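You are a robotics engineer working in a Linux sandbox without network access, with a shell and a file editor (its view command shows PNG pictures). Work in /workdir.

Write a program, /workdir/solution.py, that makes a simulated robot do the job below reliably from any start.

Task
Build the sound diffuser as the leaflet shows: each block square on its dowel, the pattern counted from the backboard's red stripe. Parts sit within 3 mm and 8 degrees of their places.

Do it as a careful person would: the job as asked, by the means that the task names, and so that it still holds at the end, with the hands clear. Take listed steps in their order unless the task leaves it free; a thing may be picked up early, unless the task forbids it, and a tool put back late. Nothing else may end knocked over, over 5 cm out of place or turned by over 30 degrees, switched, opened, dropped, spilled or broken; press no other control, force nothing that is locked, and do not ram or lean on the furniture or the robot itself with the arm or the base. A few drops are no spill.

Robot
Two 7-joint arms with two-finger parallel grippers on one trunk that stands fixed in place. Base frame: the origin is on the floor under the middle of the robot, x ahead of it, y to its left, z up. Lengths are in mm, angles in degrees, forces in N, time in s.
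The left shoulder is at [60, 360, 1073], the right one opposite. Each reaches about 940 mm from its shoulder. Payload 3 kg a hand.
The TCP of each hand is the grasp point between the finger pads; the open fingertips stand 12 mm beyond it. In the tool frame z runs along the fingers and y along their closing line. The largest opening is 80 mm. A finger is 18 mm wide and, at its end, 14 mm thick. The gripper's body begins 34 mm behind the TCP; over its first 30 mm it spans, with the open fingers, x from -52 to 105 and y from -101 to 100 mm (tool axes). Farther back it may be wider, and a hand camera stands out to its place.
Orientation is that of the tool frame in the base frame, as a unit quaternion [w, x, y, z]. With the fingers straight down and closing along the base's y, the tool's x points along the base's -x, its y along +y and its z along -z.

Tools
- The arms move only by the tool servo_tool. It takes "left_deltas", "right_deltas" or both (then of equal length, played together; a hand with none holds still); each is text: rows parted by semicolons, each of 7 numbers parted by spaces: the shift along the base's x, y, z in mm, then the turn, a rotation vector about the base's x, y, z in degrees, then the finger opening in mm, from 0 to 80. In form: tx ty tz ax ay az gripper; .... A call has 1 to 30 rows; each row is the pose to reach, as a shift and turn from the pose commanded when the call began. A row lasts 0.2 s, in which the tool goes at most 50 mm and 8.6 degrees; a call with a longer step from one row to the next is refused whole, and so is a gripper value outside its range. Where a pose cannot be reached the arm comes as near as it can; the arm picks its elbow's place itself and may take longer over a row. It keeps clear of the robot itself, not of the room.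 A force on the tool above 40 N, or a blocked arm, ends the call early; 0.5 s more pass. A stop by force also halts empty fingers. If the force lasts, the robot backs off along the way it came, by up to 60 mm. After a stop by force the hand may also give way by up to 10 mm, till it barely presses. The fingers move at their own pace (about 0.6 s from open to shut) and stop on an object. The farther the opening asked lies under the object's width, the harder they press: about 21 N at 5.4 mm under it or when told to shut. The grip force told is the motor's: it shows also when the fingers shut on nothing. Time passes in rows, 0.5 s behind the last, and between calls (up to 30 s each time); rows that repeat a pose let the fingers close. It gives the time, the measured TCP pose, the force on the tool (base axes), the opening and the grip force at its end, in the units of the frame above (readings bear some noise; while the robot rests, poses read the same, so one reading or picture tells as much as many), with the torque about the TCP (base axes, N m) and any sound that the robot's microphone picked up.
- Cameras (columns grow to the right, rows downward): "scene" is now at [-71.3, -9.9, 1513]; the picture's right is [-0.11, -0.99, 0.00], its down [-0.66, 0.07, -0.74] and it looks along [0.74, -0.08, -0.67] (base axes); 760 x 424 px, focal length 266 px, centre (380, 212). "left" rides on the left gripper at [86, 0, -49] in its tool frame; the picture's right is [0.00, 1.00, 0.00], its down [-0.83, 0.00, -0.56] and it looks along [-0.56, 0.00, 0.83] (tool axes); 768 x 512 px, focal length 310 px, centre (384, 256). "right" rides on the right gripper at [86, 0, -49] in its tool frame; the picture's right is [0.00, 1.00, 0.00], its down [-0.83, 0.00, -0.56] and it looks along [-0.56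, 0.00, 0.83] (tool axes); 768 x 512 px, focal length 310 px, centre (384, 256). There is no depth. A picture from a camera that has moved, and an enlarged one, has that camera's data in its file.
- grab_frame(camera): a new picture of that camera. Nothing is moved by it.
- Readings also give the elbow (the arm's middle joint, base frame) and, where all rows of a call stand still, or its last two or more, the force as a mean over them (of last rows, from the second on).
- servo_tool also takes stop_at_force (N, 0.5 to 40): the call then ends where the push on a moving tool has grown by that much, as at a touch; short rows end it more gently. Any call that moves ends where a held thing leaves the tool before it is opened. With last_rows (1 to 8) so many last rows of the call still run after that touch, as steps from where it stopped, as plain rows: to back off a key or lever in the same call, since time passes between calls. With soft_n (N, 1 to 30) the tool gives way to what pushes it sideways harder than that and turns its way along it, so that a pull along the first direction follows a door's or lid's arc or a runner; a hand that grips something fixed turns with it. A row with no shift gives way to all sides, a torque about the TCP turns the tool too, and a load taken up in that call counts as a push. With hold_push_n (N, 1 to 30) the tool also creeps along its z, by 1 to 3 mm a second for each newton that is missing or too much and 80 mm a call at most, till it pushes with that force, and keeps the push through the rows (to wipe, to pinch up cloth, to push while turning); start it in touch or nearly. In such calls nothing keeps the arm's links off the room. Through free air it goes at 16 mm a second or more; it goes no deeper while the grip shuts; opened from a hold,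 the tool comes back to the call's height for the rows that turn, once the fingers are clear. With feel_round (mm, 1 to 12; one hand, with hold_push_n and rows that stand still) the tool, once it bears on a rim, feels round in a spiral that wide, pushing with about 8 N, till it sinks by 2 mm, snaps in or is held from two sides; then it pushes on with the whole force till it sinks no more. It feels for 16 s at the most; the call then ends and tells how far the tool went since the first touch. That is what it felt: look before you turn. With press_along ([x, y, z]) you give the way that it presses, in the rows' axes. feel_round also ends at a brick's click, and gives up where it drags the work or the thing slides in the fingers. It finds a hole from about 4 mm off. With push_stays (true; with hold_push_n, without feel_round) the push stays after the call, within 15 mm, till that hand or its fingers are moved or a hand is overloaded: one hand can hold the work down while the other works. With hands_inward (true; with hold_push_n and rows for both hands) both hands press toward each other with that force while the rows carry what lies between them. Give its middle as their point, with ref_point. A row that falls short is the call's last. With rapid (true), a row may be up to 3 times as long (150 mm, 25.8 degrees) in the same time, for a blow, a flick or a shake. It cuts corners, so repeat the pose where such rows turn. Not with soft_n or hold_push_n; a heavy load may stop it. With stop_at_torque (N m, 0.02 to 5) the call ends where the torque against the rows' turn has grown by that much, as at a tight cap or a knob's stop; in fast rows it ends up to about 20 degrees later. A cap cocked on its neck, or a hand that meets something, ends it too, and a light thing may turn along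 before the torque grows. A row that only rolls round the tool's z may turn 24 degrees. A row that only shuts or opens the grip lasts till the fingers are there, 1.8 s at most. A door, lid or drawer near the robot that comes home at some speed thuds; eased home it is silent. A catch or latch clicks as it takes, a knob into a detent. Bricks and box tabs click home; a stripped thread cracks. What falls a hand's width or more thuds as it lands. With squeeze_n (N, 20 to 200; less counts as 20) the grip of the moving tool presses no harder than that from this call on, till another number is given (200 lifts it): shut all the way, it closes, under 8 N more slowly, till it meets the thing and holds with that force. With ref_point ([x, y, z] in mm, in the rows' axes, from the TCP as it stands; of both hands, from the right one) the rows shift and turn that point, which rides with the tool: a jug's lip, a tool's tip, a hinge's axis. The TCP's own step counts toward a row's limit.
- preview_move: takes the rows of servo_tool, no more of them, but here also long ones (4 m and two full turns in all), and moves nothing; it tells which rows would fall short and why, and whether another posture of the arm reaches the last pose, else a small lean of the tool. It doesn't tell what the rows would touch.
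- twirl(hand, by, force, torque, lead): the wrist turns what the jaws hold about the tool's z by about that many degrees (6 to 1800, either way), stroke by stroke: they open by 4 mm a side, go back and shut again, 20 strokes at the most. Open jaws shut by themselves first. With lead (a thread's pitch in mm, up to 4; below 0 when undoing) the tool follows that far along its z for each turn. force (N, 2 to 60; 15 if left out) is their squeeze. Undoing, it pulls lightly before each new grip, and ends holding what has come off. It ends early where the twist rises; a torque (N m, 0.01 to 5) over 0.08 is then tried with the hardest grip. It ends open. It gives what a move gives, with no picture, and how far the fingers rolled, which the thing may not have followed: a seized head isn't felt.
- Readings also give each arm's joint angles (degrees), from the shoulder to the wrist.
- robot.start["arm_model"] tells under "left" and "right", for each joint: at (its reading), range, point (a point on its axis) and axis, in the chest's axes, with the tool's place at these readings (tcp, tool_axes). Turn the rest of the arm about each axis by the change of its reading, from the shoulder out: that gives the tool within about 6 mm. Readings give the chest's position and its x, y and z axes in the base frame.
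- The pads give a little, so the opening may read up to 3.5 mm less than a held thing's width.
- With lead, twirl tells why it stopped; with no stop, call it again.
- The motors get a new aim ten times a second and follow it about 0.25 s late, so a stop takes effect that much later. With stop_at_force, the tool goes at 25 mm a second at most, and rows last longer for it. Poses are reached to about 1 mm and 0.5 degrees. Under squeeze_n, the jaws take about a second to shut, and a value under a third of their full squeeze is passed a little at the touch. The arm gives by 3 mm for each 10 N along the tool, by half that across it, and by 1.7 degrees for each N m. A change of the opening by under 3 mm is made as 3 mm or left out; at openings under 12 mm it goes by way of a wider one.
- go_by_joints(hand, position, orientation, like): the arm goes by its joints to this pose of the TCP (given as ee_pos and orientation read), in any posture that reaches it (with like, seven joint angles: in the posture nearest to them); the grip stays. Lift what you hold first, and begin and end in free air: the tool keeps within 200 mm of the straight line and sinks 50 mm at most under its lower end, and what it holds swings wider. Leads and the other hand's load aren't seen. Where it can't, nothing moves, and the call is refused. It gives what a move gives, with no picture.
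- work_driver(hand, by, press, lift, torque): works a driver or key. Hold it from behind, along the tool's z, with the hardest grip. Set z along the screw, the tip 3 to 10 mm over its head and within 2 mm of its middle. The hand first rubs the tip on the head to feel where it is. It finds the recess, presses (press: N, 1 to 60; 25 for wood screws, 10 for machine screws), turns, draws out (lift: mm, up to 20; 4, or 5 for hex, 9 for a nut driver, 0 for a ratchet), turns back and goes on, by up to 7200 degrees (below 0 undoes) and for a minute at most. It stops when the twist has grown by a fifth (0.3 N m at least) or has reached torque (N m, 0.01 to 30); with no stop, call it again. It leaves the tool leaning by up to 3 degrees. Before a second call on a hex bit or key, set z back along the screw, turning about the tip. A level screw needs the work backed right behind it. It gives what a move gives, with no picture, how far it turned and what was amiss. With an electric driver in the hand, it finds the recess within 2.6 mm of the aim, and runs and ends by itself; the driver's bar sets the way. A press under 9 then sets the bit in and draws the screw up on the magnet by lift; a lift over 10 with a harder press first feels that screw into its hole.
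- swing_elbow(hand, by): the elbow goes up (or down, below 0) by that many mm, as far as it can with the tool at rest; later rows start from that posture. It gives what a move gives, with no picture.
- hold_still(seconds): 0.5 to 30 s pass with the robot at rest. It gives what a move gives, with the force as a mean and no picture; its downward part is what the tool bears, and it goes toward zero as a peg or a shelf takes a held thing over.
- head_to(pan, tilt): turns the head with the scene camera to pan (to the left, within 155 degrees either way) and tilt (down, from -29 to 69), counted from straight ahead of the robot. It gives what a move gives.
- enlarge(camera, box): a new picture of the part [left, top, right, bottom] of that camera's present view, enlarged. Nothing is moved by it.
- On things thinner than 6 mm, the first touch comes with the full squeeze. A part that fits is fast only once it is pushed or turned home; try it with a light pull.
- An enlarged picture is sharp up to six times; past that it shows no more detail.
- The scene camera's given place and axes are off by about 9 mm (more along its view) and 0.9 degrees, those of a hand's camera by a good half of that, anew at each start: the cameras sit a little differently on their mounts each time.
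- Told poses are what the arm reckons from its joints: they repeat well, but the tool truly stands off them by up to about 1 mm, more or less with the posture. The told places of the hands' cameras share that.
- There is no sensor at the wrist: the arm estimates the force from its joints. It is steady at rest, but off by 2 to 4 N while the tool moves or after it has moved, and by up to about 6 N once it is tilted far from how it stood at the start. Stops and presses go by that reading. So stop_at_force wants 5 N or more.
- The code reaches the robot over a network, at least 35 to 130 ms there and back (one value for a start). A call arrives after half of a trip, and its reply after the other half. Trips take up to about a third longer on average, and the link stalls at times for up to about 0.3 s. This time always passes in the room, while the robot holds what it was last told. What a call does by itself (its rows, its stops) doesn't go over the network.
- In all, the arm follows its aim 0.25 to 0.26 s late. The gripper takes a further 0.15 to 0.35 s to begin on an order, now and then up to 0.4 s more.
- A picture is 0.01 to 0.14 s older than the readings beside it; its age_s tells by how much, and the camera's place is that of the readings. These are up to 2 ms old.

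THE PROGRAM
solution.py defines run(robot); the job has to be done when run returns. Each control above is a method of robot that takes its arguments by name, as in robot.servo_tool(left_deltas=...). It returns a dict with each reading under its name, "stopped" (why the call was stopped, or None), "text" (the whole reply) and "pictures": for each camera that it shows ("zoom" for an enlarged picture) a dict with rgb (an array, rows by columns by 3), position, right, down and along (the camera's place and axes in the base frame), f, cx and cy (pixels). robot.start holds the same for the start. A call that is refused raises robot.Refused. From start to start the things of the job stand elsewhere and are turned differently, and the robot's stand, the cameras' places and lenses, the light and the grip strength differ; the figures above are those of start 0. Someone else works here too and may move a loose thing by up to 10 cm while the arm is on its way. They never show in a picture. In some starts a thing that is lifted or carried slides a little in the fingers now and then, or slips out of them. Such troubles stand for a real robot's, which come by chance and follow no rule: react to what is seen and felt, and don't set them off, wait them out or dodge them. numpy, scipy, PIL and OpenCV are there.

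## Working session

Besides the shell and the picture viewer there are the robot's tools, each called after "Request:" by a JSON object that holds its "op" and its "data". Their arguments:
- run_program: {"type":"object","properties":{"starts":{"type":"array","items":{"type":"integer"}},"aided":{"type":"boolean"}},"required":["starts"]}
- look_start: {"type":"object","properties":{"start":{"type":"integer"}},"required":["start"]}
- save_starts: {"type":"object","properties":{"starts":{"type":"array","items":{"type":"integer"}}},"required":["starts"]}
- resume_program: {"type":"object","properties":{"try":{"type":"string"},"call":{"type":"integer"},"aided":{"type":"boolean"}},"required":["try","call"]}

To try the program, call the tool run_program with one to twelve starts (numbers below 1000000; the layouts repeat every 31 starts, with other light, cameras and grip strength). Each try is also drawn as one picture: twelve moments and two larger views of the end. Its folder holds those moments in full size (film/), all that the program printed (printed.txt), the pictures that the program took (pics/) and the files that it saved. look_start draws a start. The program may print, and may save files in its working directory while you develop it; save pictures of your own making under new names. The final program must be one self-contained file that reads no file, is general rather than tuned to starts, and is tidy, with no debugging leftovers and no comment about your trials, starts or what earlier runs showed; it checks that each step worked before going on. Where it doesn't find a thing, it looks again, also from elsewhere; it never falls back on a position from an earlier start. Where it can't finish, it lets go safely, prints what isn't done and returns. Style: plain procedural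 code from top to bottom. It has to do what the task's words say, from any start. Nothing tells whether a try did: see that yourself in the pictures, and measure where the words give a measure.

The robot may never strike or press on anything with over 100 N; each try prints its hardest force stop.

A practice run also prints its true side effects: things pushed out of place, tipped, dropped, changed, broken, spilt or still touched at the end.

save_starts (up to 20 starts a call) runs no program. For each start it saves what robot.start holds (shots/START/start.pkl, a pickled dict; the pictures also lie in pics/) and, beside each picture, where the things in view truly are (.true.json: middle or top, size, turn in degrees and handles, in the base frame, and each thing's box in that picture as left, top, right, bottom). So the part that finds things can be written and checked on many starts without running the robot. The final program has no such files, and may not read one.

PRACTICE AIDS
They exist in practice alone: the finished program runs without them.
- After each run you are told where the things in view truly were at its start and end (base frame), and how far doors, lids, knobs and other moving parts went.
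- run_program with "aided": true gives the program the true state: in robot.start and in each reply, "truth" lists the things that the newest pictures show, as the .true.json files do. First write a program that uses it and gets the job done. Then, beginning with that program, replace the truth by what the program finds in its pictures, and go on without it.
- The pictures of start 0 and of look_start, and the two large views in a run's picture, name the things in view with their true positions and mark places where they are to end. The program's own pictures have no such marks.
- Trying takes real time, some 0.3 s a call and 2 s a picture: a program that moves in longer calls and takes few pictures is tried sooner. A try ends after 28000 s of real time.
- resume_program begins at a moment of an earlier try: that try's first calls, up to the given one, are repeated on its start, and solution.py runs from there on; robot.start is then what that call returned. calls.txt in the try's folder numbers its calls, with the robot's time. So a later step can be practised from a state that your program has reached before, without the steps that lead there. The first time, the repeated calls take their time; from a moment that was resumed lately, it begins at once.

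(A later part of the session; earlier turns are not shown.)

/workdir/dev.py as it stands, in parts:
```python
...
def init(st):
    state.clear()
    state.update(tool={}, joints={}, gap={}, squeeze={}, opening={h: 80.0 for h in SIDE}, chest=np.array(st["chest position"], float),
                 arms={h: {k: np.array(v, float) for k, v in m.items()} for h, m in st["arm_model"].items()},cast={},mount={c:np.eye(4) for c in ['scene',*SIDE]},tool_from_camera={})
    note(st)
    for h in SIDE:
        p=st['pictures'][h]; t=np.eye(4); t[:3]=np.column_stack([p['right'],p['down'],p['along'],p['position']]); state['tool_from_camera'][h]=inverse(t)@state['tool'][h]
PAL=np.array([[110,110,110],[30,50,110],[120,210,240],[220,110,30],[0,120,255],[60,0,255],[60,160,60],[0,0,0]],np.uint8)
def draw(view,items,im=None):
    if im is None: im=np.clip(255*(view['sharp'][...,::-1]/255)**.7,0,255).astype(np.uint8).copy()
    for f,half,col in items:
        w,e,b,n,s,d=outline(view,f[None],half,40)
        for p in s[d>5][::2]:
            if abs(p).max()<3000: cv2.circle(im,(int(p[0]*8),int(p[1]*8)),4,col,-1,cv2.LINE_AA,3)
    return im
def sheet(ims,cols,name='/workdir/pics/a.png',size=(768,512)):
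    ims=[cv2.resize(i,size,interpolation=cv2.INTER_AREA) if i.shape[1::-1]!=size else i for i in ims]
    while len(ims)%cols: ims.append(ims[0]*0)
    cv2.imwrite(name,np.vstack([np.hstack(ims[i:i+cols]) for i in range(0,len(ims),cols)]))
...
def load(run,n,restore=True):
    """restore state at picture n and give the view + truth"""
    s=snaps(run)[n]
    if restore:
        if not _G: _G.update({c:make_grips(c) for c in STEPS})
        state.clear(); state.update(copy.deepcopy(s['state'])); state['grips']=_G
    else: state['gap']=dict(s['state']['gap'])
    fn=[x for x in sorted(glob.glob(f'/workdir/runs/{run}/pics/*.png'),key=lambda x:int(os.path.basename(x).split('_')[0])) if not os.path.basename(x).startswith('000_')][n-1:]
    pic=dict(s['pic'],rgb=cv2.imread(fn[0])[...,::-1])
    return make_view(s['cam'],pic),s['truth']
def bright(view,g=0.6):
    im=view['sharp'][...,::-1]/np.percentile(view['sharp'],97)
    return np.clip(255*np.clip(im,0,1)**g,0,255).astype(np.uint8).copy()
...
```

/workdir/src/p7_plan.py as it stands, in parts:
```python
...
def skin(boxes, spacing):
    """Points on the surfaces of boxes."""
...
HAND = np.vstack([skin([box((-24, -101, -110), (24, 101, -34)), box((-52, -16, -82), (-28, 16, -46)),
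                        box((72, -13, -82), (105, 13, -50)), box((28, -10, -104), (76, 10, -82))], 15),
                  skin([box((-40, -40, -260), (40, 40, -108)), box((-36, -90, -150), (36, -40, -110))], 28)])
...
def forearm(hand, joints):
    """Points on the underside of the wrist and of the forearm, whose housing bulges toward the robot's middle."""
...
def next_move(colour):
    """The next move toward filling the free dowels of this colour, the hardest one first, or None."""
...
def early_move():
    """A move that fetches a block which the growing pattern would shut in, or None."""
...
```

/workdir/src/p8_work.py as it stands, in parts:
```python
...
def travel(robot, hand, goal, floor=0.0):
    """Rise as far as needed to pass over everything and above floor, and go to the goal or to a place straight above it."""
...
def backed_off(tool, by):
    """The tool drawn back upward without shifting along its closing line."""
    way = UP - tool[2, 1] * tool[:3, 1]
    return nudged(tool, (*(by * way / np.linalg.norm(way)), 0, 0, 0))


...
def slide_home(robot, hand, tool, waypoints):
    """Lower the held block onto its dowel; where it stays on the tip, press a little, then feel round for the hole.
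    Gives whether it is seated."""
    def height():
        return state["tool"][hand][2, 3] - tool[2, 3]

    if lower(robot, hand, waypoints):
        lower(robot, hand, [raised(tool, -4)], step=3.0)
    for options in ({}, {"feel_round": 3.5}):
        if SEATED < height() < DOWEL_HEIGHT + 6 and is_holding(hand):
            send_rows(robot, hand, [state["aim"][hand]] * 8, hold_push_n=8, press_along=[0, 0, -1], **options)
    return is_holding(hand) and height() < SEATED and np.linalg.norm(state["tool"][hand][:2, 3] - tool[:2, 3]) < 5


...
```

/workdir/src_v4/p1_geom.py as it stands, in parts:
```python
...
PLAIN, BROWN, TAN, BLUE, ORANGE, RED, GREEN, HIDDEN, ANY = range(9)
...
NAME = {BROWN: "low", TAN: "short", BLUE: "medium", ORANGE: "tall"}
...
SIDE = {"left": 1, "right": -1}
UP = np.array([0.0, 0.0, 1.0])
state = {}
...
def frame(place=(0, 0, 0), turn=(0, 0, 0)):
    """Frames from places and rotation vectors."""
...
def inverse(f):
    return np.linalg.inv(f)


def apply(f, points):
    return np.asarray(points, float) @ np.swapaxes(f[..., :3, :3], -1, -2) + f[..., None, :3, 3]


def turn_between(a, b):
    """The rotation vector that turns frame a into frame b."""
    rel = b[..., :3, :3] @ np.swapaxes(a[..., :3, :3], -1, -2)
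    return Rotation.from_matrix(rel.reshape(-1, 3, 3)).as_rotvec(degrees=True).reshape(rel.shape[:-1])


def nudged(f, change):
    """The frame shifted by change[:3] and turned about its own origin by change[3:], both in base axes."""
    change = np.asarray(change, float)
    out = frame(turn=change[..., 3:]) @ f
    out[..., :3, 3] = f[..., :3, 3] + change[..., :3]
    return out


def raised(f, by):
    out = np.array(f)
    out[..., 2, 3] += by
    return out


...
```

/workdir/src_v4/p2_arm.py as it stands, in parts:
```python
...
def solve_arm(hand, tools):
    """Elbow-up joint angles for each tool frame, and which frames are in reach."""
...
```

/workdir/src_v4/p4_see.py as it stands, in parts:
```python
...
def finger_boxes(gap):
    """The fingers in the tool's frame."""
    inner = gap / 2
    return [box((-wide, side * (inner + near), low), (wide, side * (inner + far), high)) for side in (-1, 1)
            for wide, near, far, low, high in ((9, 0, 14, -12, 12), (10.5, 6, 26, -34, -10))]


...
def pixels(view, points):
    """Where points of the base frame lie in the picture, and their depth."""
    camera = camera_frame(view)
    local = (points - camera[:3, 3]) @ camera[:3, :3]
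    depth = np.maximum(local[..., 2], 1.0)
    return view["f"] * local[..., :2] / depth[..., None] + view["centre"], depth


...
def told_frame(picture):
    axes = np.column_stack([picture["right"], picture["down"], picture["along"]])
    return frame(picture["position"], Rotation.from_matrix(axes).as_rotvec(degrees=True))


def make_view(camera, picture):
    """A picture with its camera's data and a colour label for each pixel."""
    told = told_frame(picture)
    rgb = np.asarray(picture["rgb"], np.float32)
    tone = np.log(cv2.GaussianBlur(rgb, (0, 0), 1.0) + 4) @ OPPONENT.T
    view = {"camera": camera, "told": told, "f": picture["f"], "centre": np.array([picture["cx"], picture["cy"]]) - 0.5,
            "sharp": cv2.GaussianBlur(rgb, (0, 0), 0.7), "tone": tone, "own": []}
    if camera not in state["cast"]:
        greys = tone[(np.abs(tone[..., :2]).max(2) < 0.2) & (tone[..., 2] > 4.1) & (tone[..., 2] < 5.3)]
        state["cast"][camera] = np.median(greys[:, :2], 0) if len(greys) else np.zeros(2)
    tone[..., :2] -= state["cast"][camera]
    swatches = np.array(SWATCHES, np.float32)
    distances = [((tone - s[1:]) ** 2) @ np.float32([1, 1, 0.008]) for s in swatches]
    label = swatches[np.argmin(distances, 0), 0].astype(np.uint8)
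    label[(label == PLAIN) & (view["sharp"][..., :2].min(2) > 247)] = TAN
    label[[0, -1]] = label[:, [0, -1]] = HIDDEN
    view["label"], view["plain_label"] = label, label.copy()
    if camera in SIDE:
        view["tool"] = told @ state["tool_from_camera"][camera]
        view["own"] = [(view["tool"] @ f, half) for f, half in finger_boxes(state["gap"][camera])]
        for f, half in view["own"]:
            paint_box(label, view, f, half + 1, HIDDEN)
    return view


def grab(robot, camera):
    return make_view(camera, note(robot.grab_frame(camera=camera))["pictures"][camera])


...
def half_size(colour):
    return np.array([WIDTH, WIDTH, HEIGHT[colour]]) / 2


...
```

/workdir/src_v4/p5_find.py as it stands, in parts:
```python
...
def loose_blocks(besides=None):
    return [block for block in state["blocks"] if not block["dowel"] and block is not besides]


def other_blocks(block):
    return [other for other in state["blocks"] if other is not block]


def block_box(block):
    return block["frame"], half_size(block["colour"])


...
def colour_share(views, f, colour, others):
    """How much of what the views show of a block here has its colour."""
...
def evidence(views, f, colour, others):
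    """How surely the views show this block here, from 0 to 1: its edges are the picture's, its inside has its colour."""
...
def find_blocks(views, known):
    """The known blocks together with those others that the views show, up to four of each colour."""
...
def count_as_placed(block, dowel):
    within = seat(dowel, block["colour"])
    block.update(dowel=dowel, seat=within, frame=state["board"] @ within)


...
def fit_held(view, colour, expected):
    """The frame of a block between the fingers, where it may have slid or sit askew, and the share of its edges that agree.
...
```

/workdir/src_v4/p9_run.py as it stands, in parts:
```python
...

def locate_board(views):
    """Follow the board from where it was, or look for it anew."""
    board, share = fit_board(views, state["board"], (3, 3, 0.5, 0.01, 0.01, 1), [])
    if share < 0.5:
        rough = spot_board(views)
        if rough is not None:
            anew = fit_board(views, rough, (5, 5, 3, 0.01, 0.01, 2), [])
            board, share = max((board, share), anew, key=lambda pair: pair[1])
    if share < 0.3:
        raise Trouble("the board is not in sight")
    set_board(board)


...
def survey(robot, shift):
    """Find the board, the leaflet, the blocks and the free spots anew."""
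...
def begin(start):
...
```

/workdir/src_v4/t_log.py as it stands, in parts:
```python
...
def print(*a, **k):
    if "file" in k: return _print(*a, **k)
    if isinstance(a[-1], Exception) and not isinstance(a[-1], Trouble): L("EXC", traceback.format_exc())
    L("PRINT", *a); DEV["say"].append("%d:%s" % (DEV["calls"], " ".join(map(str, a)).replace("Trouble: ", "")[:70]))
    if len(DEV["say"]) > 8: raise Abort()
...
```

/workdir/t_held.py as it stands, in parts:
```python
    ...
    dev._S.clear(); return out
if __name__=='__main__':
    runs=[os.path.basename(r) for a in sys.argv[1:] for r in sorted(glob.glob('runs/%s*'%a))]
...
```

View /workdir/pics/strip.png

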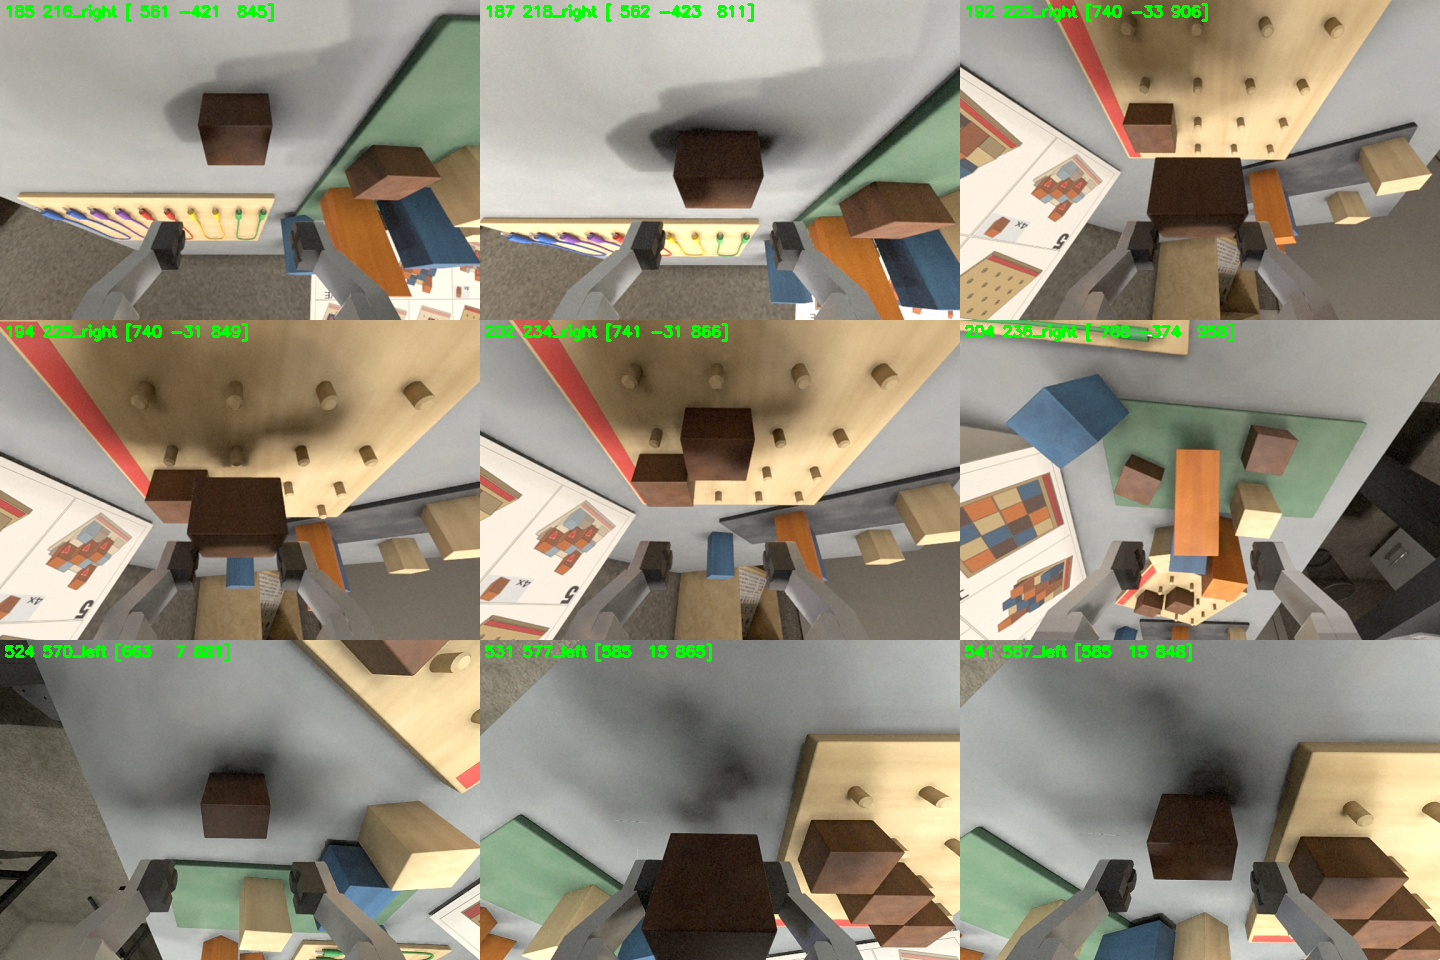

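Request:
{"op": "save_starts", "data": {"starts": [222,225,230,274,228]}}

```text
shots/222: start.pkl, pics/000_scene.true.json, pics/000_right.true.json, pics/000_left.true.json
shots/225: start.pkl, pics/000_scene.true.json, pics/000_right.true.json, pics/000_left.true.json
shots/230: start.pkl, pics/000_scene.true.json, pics/000_right.true.json, pics/000_left.true.json
shots/274: start.pkl, pics/000_scene.true.json, pics/000_right.true.json, pics/000_left.true.json
shots/228: start.pkl, pics/000_scene.true.json, pics/000_right.true.json, pics/000_left.true.json
```

```bash
cd /workdir && cat > replay.py <<'EOF'
# offline replay of the surveys of a clean (log-less) run; needs shots/START/start.pkl
from dev import *
import dev
G=dev.__dict__
def pic_table(run):
    P=sorted(glob.glob(f'/workdir/runs/{run}/pics/*.png'),key=lambda x:int(os.path.basename(x).split('_')[0]))
    P=[p for p in P if not os.path.basename(p).startswith('000_')]
    C=[int(l.split()[0]) for l in open(f'/workdir/runs/{run}/calls.txt') if 'grab_frame' in l or 'enlarge' in l]
    return dict(zip(C,P))
def heads(run): return [int(l.split()[0]) for l in open(f'/workdir/runs/{run}/calls.txt') if 'head_to' in l]
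def picture(path):
    j=json.load(open(path[:-3]+'json')); j['rgb']=cv2.imread(path)[...,::-1]; return j
class Fake:
    def __init__(s,run,call): s.T=pic_table(run); s.calls=[c for c in s.T if c>=call]
    def head_to(s,**k): return {}
    def nxt(s): return picture(s.T[s.calls.pop(0)])
    def grab_frame(s,camera): return {'pictures':{camera:s.nxt()}}
    def enlarge(s,**k): return {'pictures':{'zoom':s.nxt()}}
KEEP={}
def start_of(run): 
    st=pickle.load(open('/workdir/shots/%s/start.pkl'%run.split('start')[1],'rb')); begin(st); return st
def resurvey(run,call):
    keep={k:G[k] for k in ('travel','park','locate_board')}
    def lb(views): KEEP['views']=views; keep['locate_board'](views)
    G.update(travel=lambda *a,**k:None,park=lambda *a,**k:None,locate_board=lb); state['gap']={h:80. for h in SIDE}
    try: survey(Fake(run,call),(0,0))
    finally: G.update(keep)
    return KEEP['views']
def views_of(run,call):
    f=Fake(run,call); state['gap']={h:80. for h in SIDE}; f.nxt()
    v=[make_view(c,f.nxt()) for c in ['scene']*4+['left']*5+['right']*5]
    return v[:3]+v[4:]
def view_at(run,call,gap=58.):
    p=pic_table(run)[call]; cam=os.path.basename(p)[:-4].split('_')[1]; state['gap'][cam]=gap
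    return make_view(cam,picture(p))
def listing():
    print(len(state['blocks']),'blocks:',' '.join('%s%s%s'%(NAME[b['colour']][0],b['dowel'] or tuple(b['frame'][:3,3].round().astype(int).tolist()),'' if b['frame'][2,2]>.99 else 'z%.1f'%b['frame'][2,2]) for b in state['blocks']).replace(', ',','))
def save(name): pickle.dump({k:v for k,v in state.items()},open(f'/tmp/{name}.pkl','wb'))
def restore(name): state.clear(); state.update(pickle.load(open(f'/tmp/{name}.pkl','rb')))
if __name__=='__main__':
    run=sys.argv[1]; start_of(run)
    for c in heads(run)[:int(sys.argv[2])]:
        t=time.time(); resurvey(run,c); print(run,c,'%.0fs'%(time.time()-t),end=' '); listing(); save(f'{run}_{c}')
EOF
nproc; (python replay.py 022_start230 12 > /tmp/a230.txt 2>&1 & python replay.py 022_start222 3 > /tmp/a222.txt 2>&1 & python replay.py 022_start225 1 > /tmp/a225.txt 2>&1 & python replay.py 022_start274 1 > /tmp/a274.txt 2>&1 & wait); cat /tmp/a2*.txt
```

```text
2
022_start222 3 78s 16 blocks: t(742,124,794) t(649,-182,794) t(782,222,803) m(754,-178,781) m(782,-260,790) m(922,96,781) m(782,300,791) s(849,138,769) s(704,300,778) l(581,-115,756) l(704,222,765) l(687,439,756) t(768,-366,803) s(704,-260,778) s(708,-433,768) l(704,-338,765)
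022_start222 135 19s 14 blocks: t(742,123,794) t(649,-182,794) t(782,222,803) m(782,-260,791) m(782,300,791) s(849,137,769) s(704,300,778) l(704,222,765) s(704,-260,778) s(708,-434,769) t(660,-507,794) m(644,374,782) l(3,3) l(2,0)
022_start222 163 16s 14 blocks: l(3,3) l(2,0) t(742,124,794) t(649,-182,794) t(782,222,803) m(782,-260,791) m(782,300,791) s(849,138,769) s(704,300,778) l(704,222,766) s(704,-260,778) s(708,-434,769) t(659,-507,794) m(644,374,782)
022_start225 3 81s 16 blocks: t(782,271,798) t(623,288,799) t(943,-337,789) m(943,-212,777) m(620,180,777) m(782,349,786) m(772,-207,786) s(704,-212,773) s(704,349,774) l(813,187,752) l(667,-145,752) l(704,271,761) t(782,-290,799) s(690,-380,765) l(704,-290,761) s(598,43,765)
022_start230 3 75s 16 blocks: t(782,271,802) t(736,-138,792) t(822,466,794) t(782,-289,801) m(936,317,780) m(782,350,790) m(888,-317,788) m(782,-211,788) s(704,-211,776) s(626,271,777) s(704,350,777) l(704,271,765) l(599,118,756) l(849,-235,764) s(811,-111,767) l(704,-289,763)
022_start230 72 15s 16 blocks: t(782,271,802) t(736,-138,792) t(822,466,793) t(781,-288,801) m(935,317,780) m(782,349,790) m(887,-316,788) m(782,-211,788) s(704,-211,776) s(626,271,777) l(848,-234,763) s(811,-111,767) l(704,-289,763) s(660,452,768) l(689,339,765) l(0,2)
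022_start230 112 10s 16 blocks: l(0,2) t(782,271,803) t(736,-138,793) t(822,466,794) t(782,-288,801) m(935,317,781) m(782,349,790) m(887,-317,788) m(782,-211,789) s(704,-211,777) s(626,271,777) l(849,-235,764) s(811,-111,768) l(704,-289,763) s(660,452,769) l(761,43,773)z-1.0
022_start230 155 16s 15 blocks: l(0,2) t(782,271,802) t(736,-138,792) t(781,-288,801) m(936,317,780) m(782,349,789) m(888,-316,787) m(781,-210,788) s(704,-210,776) s(626,271,777) l(848,-234,763) s(810,-110,767) l(703,-288,763) l(660,-420,754) t(822,466,793)
022_start230 206 31s 13 blocks: l(0,2) t(782,271,802) t(736,-138,792) m(936,317,780) m(782,349,790) m(887,-317,788) s(704,-211,776) s(626,271,777) s(811,-109,767) l(704,-288,763) t(822,466,794) s(660,452,769) l(1,1)
022_start230 235 19s 16 blocks: l(0,2) l(1,1) t(782,271,802) t(736,-138,792) m(936,317,780) m(782,349,790) m(887,-316,788) s(704,-211,776) s(626,271,777) s(811,-109,767) l(704,-288,764) t(822,466,793) s(660,452,769) t(777,-237,798)z0.6 m(782,-171,791)z0.7 l(848,-235,763)
022_start230 265 5s 16 blocks: l(0,2) l(1,1) t(782,271,802) t(736,-138,792) m(936,317,780) m(782,349,789) m(888,-317,788) s(704,-211,776) s(626,271,778) s(811,-109,767) l(704,-288,763) t(822,466,794) s(660,452,769) t(778,-238,798)z0.6 m(782,-172,792)z0.7 l(849,-235,764)
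022_start230 325 12s 15 blocks: l(0,2) l(1,1) t(782,271,802) t(736,-138,792) m(936,317,780) m(782,349,789) m(888,-316,787) s(704,-210,776) s(626,271,777) s(811,-108,767) t(822,466,793) t(777,-237,798)z0.6 m(782,-171,792)z0.7 l(848,-234,763) l(2,0)
022_start230 355 9s 16 blocks: l(0,2) l(1,1) l(2,0) t(782,271,802) t(736,-138,792) m(936,317,780) m(782,349,790) m(888,-317,787) s(704,-211,776) s(626,271,777) s(811,-109,767) t(822,466,794) t(778,-238,798)z0.6 m(781,-171,792)z0.7 l(848,-235,764) s(660,452,769)
022_start230 385 6s 16 blocks: l(0,2) l(1,1) l(2,0) t(782,271,802) t(736,-138,792) m(936,317,780) m(782,349,789) m(888,-317,787) s(704,-211,776) s(626,271,777) s(811,-109,767) t(822,466,793) t(778,-237,798)z0.6 m(782,-171,791)z0.7 l(848,-235,763) s(660,452,768)
022_start230 422 13s 15 blocks: l(0,2) l(1,1) l(2,0) t(782,271,802) t(736,-138,793) m(936,317,781) m(782,349,790) m(887,-317,788) s(704,-211,776) s(626,271,777) s(811,-108,768) t(822,466,794) t(778,-239,799)z0.6 l(849,-235,764) s(660,453,769)
022_start230 493 11s 16 blocks: l(0,2) l(1,1) l(2,0) t(782,271,802) m(936,317,780) m(782,349,789) m(888,-316,787) s(703,-211,776) s(626,271,777) s(811,-105,767) t(822,466,792) s(660,452,768) t(659,-396,792) t(722,-460,791) m(782,-170,770)z-0.0 l(668,-79,762)z0.0
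022_start274 3 74s 16 blocks: t(780,270,802) t(917,391,794) t(935,-276,762)z-0.0 m(610,155,781) m(764,-135,780) m(777,348,790) m(782,-211,789) s(606,-7,768) s(699,344,777) s(600,-125,768) l(703,266,765) l(580,326,763)z0.9 l(651,-438,755) t(782,-289,801) s(704,-211,777) l(717,-285,764)
```

```bash
cd /workdir && cat > t_230.py <<'EOF'
from replay import *
run='022_start230'; restore(run+'_155'); T=pic_table(run)
def tool_at(c):
    p=picture(T[c]); cam=os.path.basename(T[c])[:-4].split('_')[1]; return told_frame(p)@state['tool_from_camera'][cam]
for c in (185,187,192,194,202,204):
    t=tool_at(c); print(c,t[:3,3].round(),'z',t[:3,2].round(2),'x',t[:3,0].round(2))
def report(hand,frames,carried,besides):
    q,ok=solve_arm(hand,frames)
    parts=dict(hand=apply(frames,HAND),load=apply(frames,skin(carried,8)),arm=forearm(hand,q))
    for b in loose_blocks(besides):
        f,h=block_box(b)
        d={k:np.linalg.norm(np.maximum(np.abs((p-f[:3,3])@f[:3,:3])-h,0),axis=-1).min(-1) for k,p in parts.items()}
        if min(v.min() for v in d.values())<45: print('   ',NAME[b['colour']],f[:3,3].round(),{k:(int(v.min()),int(v.argmin())) for k,v in d.items()})
def sim(hand,a,goal,load):
    state['aim'][hand]=state['tool'][hand]=a; state['joints'][hand]=solve_arm(hand,a[None])[0][0]; state['load']=load
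    got=[]; G['send_rows']=lambda r,h,frames,**k:(got.extend(frames),state['aim'].update({h:frames[-1]}))[0]
    travel(None,hand,goal); got=np.array(got)
    for g in got: print('      ',g[:3,3].round(),g[:3,2].round(2))
    fine=np.array([nudged(p,k/4*np.r_[q[:3,3]-p[:3,3],turn_between(p,q)]) for p,q in zip(got,got[1:]) for k in range(4)])
    report(hand,fine,finger_boxes(44)+([(inverse(load['grip']),half_size(BROWN))] if load else []),load and load['block'])
b=[b for b in loose_blocks() if abs(b['frame'][1,3]+420)<5][0]
g=backed_off(tool_at(187),-36); grip=inverse(b['frame'])@g
sim('right',backed_off(g,30),tool_at(192),dict(block=b,grip=grip,hand='right'))
report('right',np.array([tool_at(194),tool_at(202),raised(tool_at(194),-25)]),finger_boxes(44),b)
EOF
python t_230.py
```

```text
185 [ 660. -421.  833.] z [ 0.38  0.01 -0.93] x [-0.93 -0.   -0.38]
187 [ 661. -423.  799.] z [ 0.38  0.01 -0.93] x [-0.93 -0.   -0.38]
192 [789.  53. 895.] z [ 0.19  0.33 -0.92] x [-0.45 -0.8  -0.39]
194 [789.  54. 838.] z [ 0.19  0.33 -0.92] x [-0.46 -0.8  -0.38]
202 [790.  55. 854.] z [ 0.19  0.33 -0.92] x [-0.46 -0.8  -0.38]
204 [ 781. -288.  910.] z [-0.    0.01 -1.  ] x [ 0.08 -1.   -0.01]
       [ 661. -423.  826.] [ 0.38  0.01 -0.93]
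       [ 661. -423.  860.] [ 0.38  0.01 -0.93]
       [ 661. -423.  894.] [ 0.38  0.01 -0.93]
       [ 661. -423.  894.] [ 0.38  0.01 -0.93]
       [ 683. -402.  894.] [ 0.37  0.02 -0.93]
       [ 706. -378.  894.] [ 0.37  0.04 -0.93]
       [ 726. -354.  894.] [ 0.36  0.06 -0.93]
       [ 743. -329.  894.] [ 0.36  0.08 -0.93]
       [ 761. -299.  894.] [ 0.35  0.11 -0.93]
       [ 774. -270.  894.] [ 0.34  0.13 -0.93]
       [ 786. -240.  894.] [ 0.33  0.15 -0.93]
       [ 795. -212.  894.] [ 0.32  0.17 -0.93]
       [ 803. -180.  894.] [ 0.31  0.19 -0.93]
       [ 808. -147.  894.] [ 0.3   0.21 -0.93]
       [ 811. -117.  894.] [ 0.28  0.23 -0.93]
       [811. -86. 894.] [ 0.27  0.25 -0.93]
       [810. -51. 894.] [ 0.25  0.27 -0.93]
       [806. -20. 894.] [ 0.24  0.29 -0.93]
       [800.  12. 894.] [ 0.22  0.31 -0.93]
       [792.  43. 894.] [ 0.2   0.33 -0.92]
       [789.  53. 895.] [ 0.19  0.33 -0.92]
    tall [ 736. -138.  792.] {'hand': (55, 68), 'load': (29, 55), 'arm': (122, 56)}
    tall [ 781. -288.  801.] {'hand': (63, 39), 'load': (16, 32), 'arm': (129, 43)}
    medium [ 781. -210.  788.] {'hand': (77, 59), 'load': (41, 40), 'arm': (144, 52)}
```

```bash
cd /workdir && cat >> t_230.py <<'EOF'
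ims=[]
for c,gap in ((187,58.),(192,43.),(194,43.),(204,58.)):
    v=view_at(run,c,gap); im=bright(v)
    items=[(*block_box(o),(0,255,0)) for o in loose_blocks(b) if pixels(v,o['frame'][:3,3])[1]>30]
    if c in(192,194):
        f0=v['tool']@inverse(grip); f,share=fit_held(v,BROWN,f0); print(c,share,(f[:3,3]-f0[:3,3]).round(1),turn_between(f0,f).round(1))
        items+=[(f,half_size(BROWN),(0,0,255))]
    ims.append(draw(v,items,im))
sheet(ims,2,size=(700,466))
EOF
python t_230.py | tail -2; ls runs/022_start230/film
```

```text
192 0.9264705882352942 [  2.5   0.3 -17.5] [0.1 0.2 0.2]
194 0.7352941176470589 [ -1.9  -4.  -14. ] [-6.5  2.5  0.8]
00_0s.png
01_100s.png
02_210s.png
03_327s.png
04_592s.png
05_880s.png
06_1194s.png
07_1631s.png
08_2201s.png
09_2569s.png
10_2945s.png
11_3436s.png
```

View /workdir/pics/a.png

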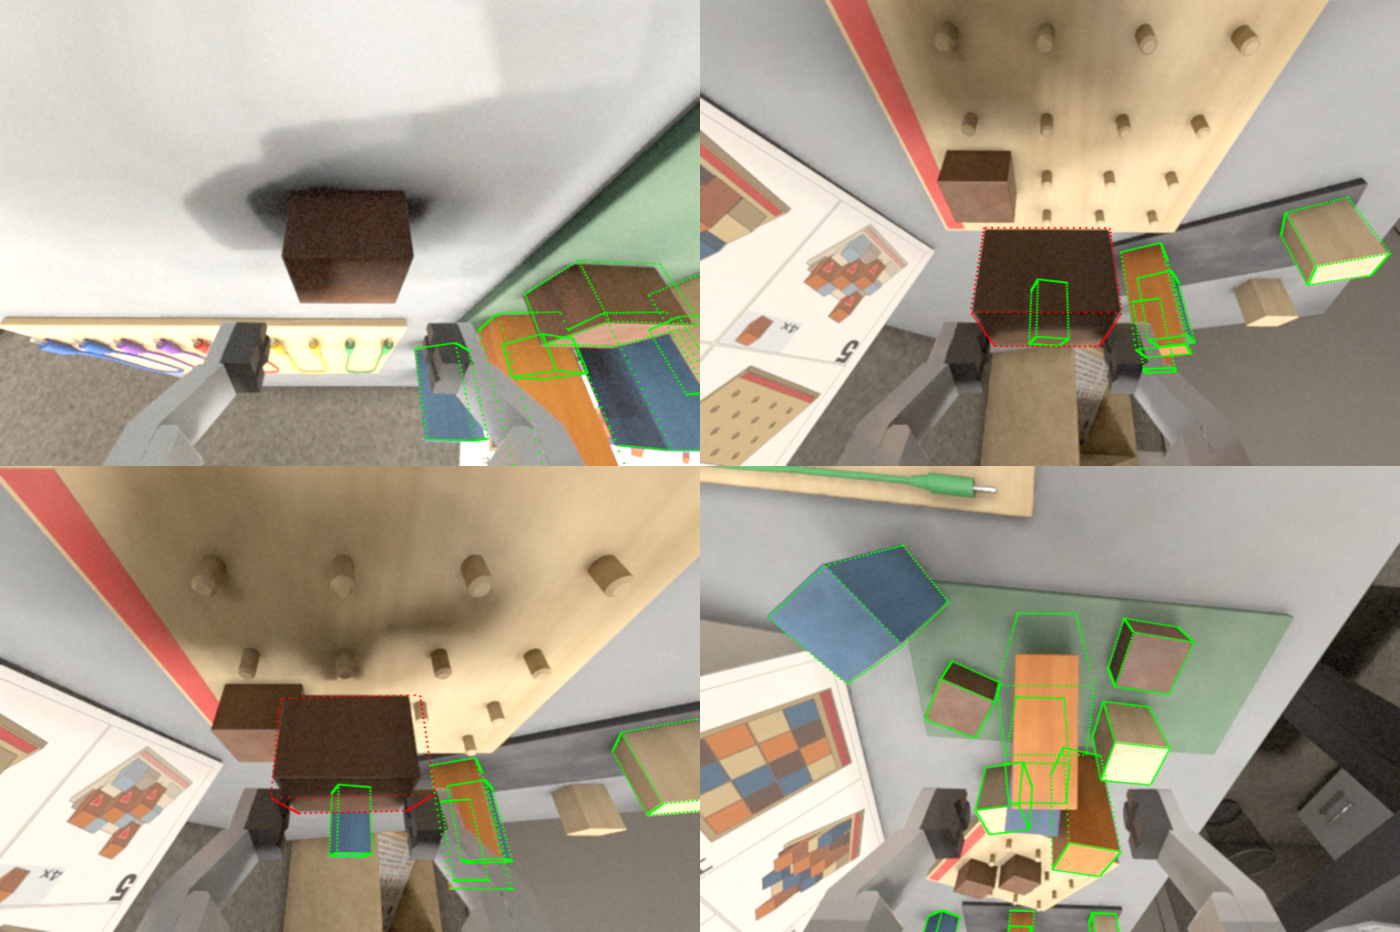

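```bash
cd /workdir && cat > t_loop.py <<'EOF'
from replay import *
run='022_start230'; restore(run+'_493')
def lean_of(f): return int(np.degrees(np.arccos(min(1, -f[2, 2]))))
def show(m):
    print(NAME[m["block"]["colour"]], m["hand"], m["block"]["frame"][:3, 3].round(),m["block"]["frame"][:3, 2].round(1), "->", m["dowel"] or m["goal"][:3, 3].round(), m['goal'][:3,2].round(1),"lean", lean_of(m["take"]), lean_of(m["put"]), "skew", m["skew"], "cost %.0f" % m["cost"], "grip", m["grip"][:3, 3].round(), m["grip"][:3, 2].round(2),"sure %.1f" % m["block"]["sure"])
for i in range(6):
    m=next_move(BROWN); show(m)
    if m['dowel']: break
    m['block']['frame']=m['goal']
restore('022_start225_3'); m=early_move() or next_move(BROWN); show(m); print(m['take'][:3,3],state['table'],apply(m['take'],skin(finger_boxes(58),8))[:,2].min(), {k:(v[:3,3].round(1),turn_between(np.eye(4),v).round(2)) for k,v in state['mount'].items()})
EOF
python t_loop.py
```

```text
low left [668. -79. 762.] [-0.1  1.   0. ] -> [660. -28. 766.] [-0.9  0.5  0. ] lean 0 0 skew 0 cost 115 grip [ 0.  0. -0.] [ 0.  1. -0.] sure 5.2
low right [660. -28. 766.] [-0.9  0.5  0. ] -> [660. 180. 759.] [ 0. -0.  1.] lean 59 29 skew 0 cost 79 grip [  0. -13.   8.] [ 0.    0.5  -0.87] sure 5.2
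low left [660. 180. 759.] [ 0. -0.  1.] -> (3, 3) [-0.  0.  1.] lean 0 0 skew 0 cost 3 grip [ 0. -0.  8.] [ 0.  0. -1.] sure 5.2
low right [ 667. -145.  752.] [-0. -0.  1.] -> (3, 3) [-0. -0.  1.] lean 30 30 skew 0 cost 15 grip [0. 0. 8.] [-0.5   0.   -0.87] sure 5.3
[ 667.09 -144.63  760.16] 737.1347888521183 745.2657812089827 {'scene': (array([ 2.5, -5.2, -7.7]), array([ 0.25, -0.65, -0.72])), 'left': (array([-3.9,  2.4, -6.5]), array([ 0.32,  0.27, -0.22])), 'right': (array([-1.5, -1.4,  1.8]), array([ 0.07, -0.17, -0.17]))}
```

```bash
cd /workdir && cat > t_274.py <<'EOF'
from replay import *
run='022_start274'; restore(run+'_3')
far=[b for b in state['blocks'] if b['frame'][0,3]>930]
state['blocks']=far
for d,c in state['pattern'].items():
    if d!=(0,1):
        b={'colour':c,'sure':1.}; count_as_placed(b,d); state['blocks'].append(b)
cs=check_seat
def spy(views,block):
    f,c,o=block['frame'],block['colour'],other_blocks(block); d=block['dowel']
    e,s=evidence(views,f,c,o),colour_share(views,f,c,o); cs(views,block)
    if e<0.5 or not block['dowel']: print('  ',d,NAME[c],'ev %.2f share %.2f'%(e,s),'' if block['dowel'] else ('LOST',(block['frame'][:3,3]-f[:3,3]).round(),turn_between(f,block['frame']).round(),evidence(views,block['frame'],c,o)))
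G['check_seat']=spy
for c in heads(run)[2:5]:
    v=resurvey(run,c); print(c,state['board'][:3,3],end=' '); listing(); save(f'{run}_{c}')
EOF
python t_274.py; cat > t_222.py <<'EOF'
from replay import *
run='022_start222'; restore(run+'_135'); views=views_of(run,135)
m=frame((754,-178,781),UP*-123); l=frame((750,-162,836),UP*-103)
M={'colour':BLUE,'frame':m,'dowel':None}; Lo={'colour':BROWN,'frame':l,'dowel':None}
for b,o in ((M,Lo),(Lo,M)):
    print(NAME[b['colour']],'alone %.2f'%evidence(views,b['frame'],b['colour'],state['blocks']),'with %.2f'%evidence(views,b['frame'],b['colour'],state['blocks']+[o]))
bb=best_block_near
def spy(*a):
    s,f=bb(*a); print('  ',NAME[a[2]],'%.2f'%s,f[:3,3].round(),f[2,2].round(2)); return s,f
G['best_block_near']=spy
find_blocks(views,state['blocks'])
EOF
python t_222.py
```

```text
   (1, 0) medium ev 0.48 share 0.86 
   (2, 3) tall ev 0.41 share 0.79 
   (3, 0) tall ev 0.43 share 0.92 
408 [763.77  31.99 758.54] 16 blocks: s(0,0) l(0,2) m(0,3) m(1,0) l(1,1) t(1,2) s(1,3) l(2,0) m(2,1) s(2,2) t(2,3) t(3,0) s(3,1) m(3,2) l(3,3) t(939,-275,762)z-0.0
   (0, 3) medium ev 0.39 share 0.87 
   (1, 2) tall ev 0.50 share 0.84 
   (1, 3) short ev 0.00 share 0.75 
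   (2, 3) tall ev 0.39 share 0.75 
   (3, 0) tall ev 0.40 share 0.78 
446 [763.96  32.26 758.81] 16 blocks: s(0,0) l(0,2) m(0,3) m(1,0) l(1,1) t(1,2) s(1,3) l(2,0) m(2,1) s(2,2) t(2,3) t(3,0) s(3,1) m(3,2) l(3,3) t(906,-277,768)z0.0
   (0, 3) medium ev 0.41 share 0.89 
   (1, 2) tall ev 0.47 share 0.69 
   (1, 3) short ev 0.33 share 0.98 ('LOST', array([-7., -0.,  8.]), array([-6., 13., -0.]), np.float64(0.6523076923076924))
   (2, 3) tall ev 0.40 share 0.69 
483 [764.19  31.62 759.03] 15 blocks: s(0,0) l(0,2) m(0,3) m(1,0) l(1,1) t(1,2) l(2,0) m(2,1) s(2,2) t(2,3) t(3,0) s(3,1) m(3,2) l(3,3) t(853,-278,772)z0.0
medium alone 0.29 with 0.78
low alone 0.72 with 0.73
   medium 0.32 [ 753. -177.  782.] 1.0
   medium 0.04 [ 836. -701.  758.] 0.42
   medium 0.03 [1059. -113.  801.] 0.28
   medium 0.01 [ 819. -630.  789.] 0.02
   medium 0.01 [ 842. -638.  746.] 0.46
   medium 0.03 [1077.   12.  795.] 0.84
   medium 0.14 [ 762. -201.  771.] 0.09
   low 0.47 [909. 728. 791.] 1.0
   low 0.42 [900. 691. 800.] 0.21
   low 0.39 [923. 700. 781.] 0.99
   low 0.34 [914. 673. 786.] 0.99
   low 0.26 [916. 641. 789.] 0.97
   low 0.75 [ 750. -162.  837.] 1.0
   low 0.28 [1067.   41.  788.] 0.43
   medium 0.32 [ 753. -177.  782.] 1.0
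   medium 0.02 [ 836. -668.  762.] 0.66
   medium 0.03 [ 816. -690.  789.] 0.8
   medium 0.02 [ 856. -637.  757.] 0.58
   medium 0.03 [1059. -114.  801.] 0.3
   medium 0.04 [1076.   19.  795.] 0.91
   medium 0.06 [ 858. -717.  747.] 0.55
   low 0.38 [898. 652. 803.] 0.78
   low 0.36 [920. 694. 781.] -0.03
   low 0.47 [909. 728. 792.] 0.99
   low 0.40 [778. 706. 892.] 0.68
   low 0.30 [930. 718. 772.] -0.23
   low 0.75 [ 750. -162.  837.] 1.0
   medium 0.32 [ 753. -177.  782.] 1.0
   medium 0.02 [ 841. -669.  759.] 0.44
   medium 0.03 [1048. -117.  805.] 0.14
   medium 0.01 [ 822. -629.  788.] 0.31
   medium 0.03 [1083.   22.  791.] -0.02
   medium 0.02 [ 820. -682.  786.] 0.0
   medium 0.03 [ 846. -745.  753.] 0.77
   low 0.40 [900. 688. 798.] -0.18
   low 0.40 [911. 731. 793.] 0.97
   low 0.34 [935. 706. 769.] 0.07
   low 0.35 [895. 643. 809.] 0.51
   low 0.32 [910. 642. 791.] 0.95
   low 0.36 [920. 694. 780.] -0.0
   low 0.34 [1065.   31.  784.] -0.01
```

```bash
cd /workdir && cat src/p1_geom.py | sed -n 1,87p; cat src/t_inject.py; sed -n 325,380p src/p5_find.py
```

```text
"""Build the skyline diffuser: read the leaflet, then set each block on its dowel, lowest blocks first."""
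import itertools
from functools import partial

import cv2
import numpy as np
from scipy.ndimage import maximum_filter1d
from scipy.optimize import least_squares
from scipy.spatial.transform import Rotation

# Lengths are in mm and angles in degrees. A frame is a 4 x 4 pose matrix; most helpers also take stacks of them.
# A block's frame has its origin in the middle and its z from the hole to the top.
# The board's frame lies in the middle of its upper face, with y pointing away from the red stripe.
PLAIN, BROWN, TAN, BLUE, ORANGE, RED, GREEN, HIDDEN, ANY = range(9)
STEPS = (BROWN, TAN, BLUE, ORANGE)
WARM = (BROWN, TAN, ORANGE)
NAME = {BROWN: "low", TAN: "short", BLUE: "medium", ORANGE: "tall"}
HEIGHT = {BROWN: 30.0, TAN: 55.0, BLUE: 80.0, ORANGE: 105.0}
WIDTH = 44.0
BOARD_THICK, DOWEL_HEIGHT, DOWEL_RADIUS, PITCH = 18.0, 14.0, 4.0, 46.0
DOWELS = {(row, col): np.array([(col - 1.5) * PITCH, (row - 1.5) * PITCH + 10.0, 0.0])
          for row in range(4) for col in range(4)}
SIDE = {"left": 1, "right": -1}
UP = np.array([0.0, 0.0, 1.0])

state = {}


class Trouble(Exception):
    """A step did not go as planned; the table has to be looked over again."""


# Pictures that show nothing usable may also end in one of the other two.
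SETBACKS = (Trouble, ValueError, cv2.error)


# ---------------------------------------------------------------- frames

def frame(place=(0, 0, 0), turn=(0, 0, 0)):
    """Frames from places and rotation vectors."""
    place, turn = np.broadcast_arrays(np.asarray(place, float), np.asarray(turn, float))
    out = np.zeros(place.shape[:-1] + (4, 4))
    out[..., :3, :3] = Rotation.from_rotvec(np.radians(turn.reshape(-1, 3))).as_matrix().reshape(place.shape + (3,))
    out[..., :3, 3] = place
    out[..., 3, 3] = 1
    return out


def inverse(f):
    return np.linalg.inv(f)


def apply(f, points):
    return np.asarray(points, float) @ np.swapaxes(f[..., :3, :3], -1, -2) + f[..., None, :3, 3]


def turn_between(a, b):
    """The rotation vector that turns frame a into frame b."""
    rel = b[..., :3, :3] @ np.swapaxes(a[..., :3, :3], -1, -2)
    return Rotation.from_matrix(rel.reshape(-1, 3, 3)).as_rotvec(degrees=True).reshape(rel.shape[:-1])


def nudged(f, change):
    """The frame shifted by change[:3] and turned about its own origin by change[3:], both in base axes."""
    change = np.asarray(change, float)
    out = frame(turn=change[..., 3:]) @ f
    out[..., :3, 3] = f[..., :3, 3] + change[..., :3]
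    return out


def raised(f, by):
    out = np.array(f)
    out[..., 2, 3] += by
    return out


def turned(f, by):
    return nudged(f, (0, 0, 0, 0, 0, by))


def heading_of(vector):
    return np.degrees(np.arctan2(vector[..., 1], vector[..., 0]))


def tool_frame(place, heading, lean):
    """A tool that points down, its camera side toward heading and its fingers leaning that way by lean."""
    return frame(place, UP * heading) @ frame(turn=(0, -lean, 0)) @ frame(turn=(180, 0, 0))

# ---- fault injection: one block is set on its dowel turned and its check skipped
_sod = set_on_dowel
def set_on_dowel(robot, move):
    global check_seat
    k = int(abs(robot.start["left_ee_pos"][0]) * 10) % 12
    if not DEV.get("injected") and k < 5 and len(placed_blocks()) == k and not any(np.abs(np.subtract(b["dowel"], move["dowel"])).sum() == 1 for b in placed_blocks()):
        DEV["injected"] = True; L("PRINT INJECT", move["dowel"]); DEV["say"].append("INJECT")
        move = dict(move, goal=turned(move["goal"], 14)); keep = check_seat; check_seat = lambda *a: None
        try: return _sod(robot, move)
        finally: check_seat = keep
    return _sod(robot, move)


# ---------------------------------------------------------------- seeing how a block sits in the fingers

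def stray_edges(view, colour, frames):
    """For a block between the fingers at each of the frames: about how many sharp edges cross its faces."""
    middle = int(view["centre"][0])
    tone = np.median(view["tone"][:, middle - 24:middle + 24], 1)
    near, far = (np.roll(tone, k, 0) - np.roll(tone, -k, 0) for k in (2, 5))
    contrast, beyond = (np.sqrt(step ** 2 @ (2, 2, 1)) for step in (near, far - near))
    sharp = contrast - beyond
    rows = np.flatnonzero((sharp > 0.05) & (sharp >= maximum_filter1d(sharp, 11)))
    edges = apply(frames, CORNERS[EDGES].mean(1) * half_size(colour))
    crosswise = np.abs(apply(inverse(view["tool"]), edges[0])[:, 1]).argsort()[:4]
    off = pixels(view, edges[:, crosswise])[0][..., 1:] - rows
    on_face = (off > 0).any(1) & (off < 0).any(1) & (np.abs(off) > 8).all(1) & (rows > 5) & (rows < len(tone) - 6)
    return np.minimum(on_face @ np.minimum(sharp[rows] / 0.05 - 1, 1), 1.5)


def held_score(view, colour, frames, reach):
    """For a block close to the camera at each of the frames: how many more of its edges lie on the picture's edges
    than not, less a penalty for foreign colours and edges inside it."""
    which, _, _, normal, spots, depth = outline(view, frames, half_size(colour), 10)
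    across = normal[:, None] * (reach * view["f"] / depth)[..., None]
    near, far = ((look_up(view["tone"], spots - k * across) - look_up(view["tone"], spots + k * across)) for k in (1, 2.5))
    contrast, beyond = (np.sqrt(step ** 2 @ np.float32([2, 2, 1])) for step in (near, far - near))
    sharp = np.clip((contrast - 0.5 * beyond) / 0.12, 0, 1)
    shown = look_up(view["label"], spots) != HIDDEN
    worth = np.minimum(np.linalg.norm(spots[:, -1] - spots[:, 0], axis=1) / 120, 1)
    foreign = np.isin(view["label"], (PLAIN, GREEN, RED) + ((BLUE,) if colour != BLUE else (TAN, ORANGE)))
    inside = pixels(view, apply(frames, LATTICE * (half_size(colour) - 2)))[0]
    penalty = 0.15 * look_up(foreign & (view["tone"][..., 2] > 3.3), inside).sum(1)
    penalty += 0.5 * stray_edges(view, colour, frames)
    return np.bincount(which, (shown * (sharp - 0.4)).mean(1) * worth, len(frames)) - penalty


def fit_held(view, colour, expected):
    """The frame of a block between the fingers, where it may have slid or sit askew, and the share of its edges that agree.
    The camera looks between the fingers, so they hide nothing of it."""
    view = dict(view, own=[], label=view["plain_label"])
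    tool, shape, random = view["tool"], [(np.eye(4), half_size(colour), ANY)], np.random.default_rng(0)
    fits, bonus = [], []
    for twist, doubt in ((0.7, 0.0), (7.0, 0.5)):
        spread = np.array((4, 1, 4, twist, 4, twist))
        changes = random.normal(size=(8000, 6)) * spread * (1, 0.3, 1.3, 0.6, 2, 0.6)
        changes *= random.choice((0.5, 1, 2), (8000, 1))
        trials = tool @ frame(changes[:, :3], changes[:, 3:]) @ inverse(tool) @ expected
        starts = [expected, *trials[np.argsort(-held_score(view, colour, trials, 1.5))[:8]]]
        fits += [fit([view], start, shape, spread, (2.5, 1.5, 1), axes=tool) for start in starts]
        bonus += [0.4 - doubt] + 8 * [-doubt]
        best = fits[(held_score(view, colour, np.array([f for f, _ in fits]), 0.8) + bonus).argmax()]
        if best[1] > 0.8:
            break
    return best
```

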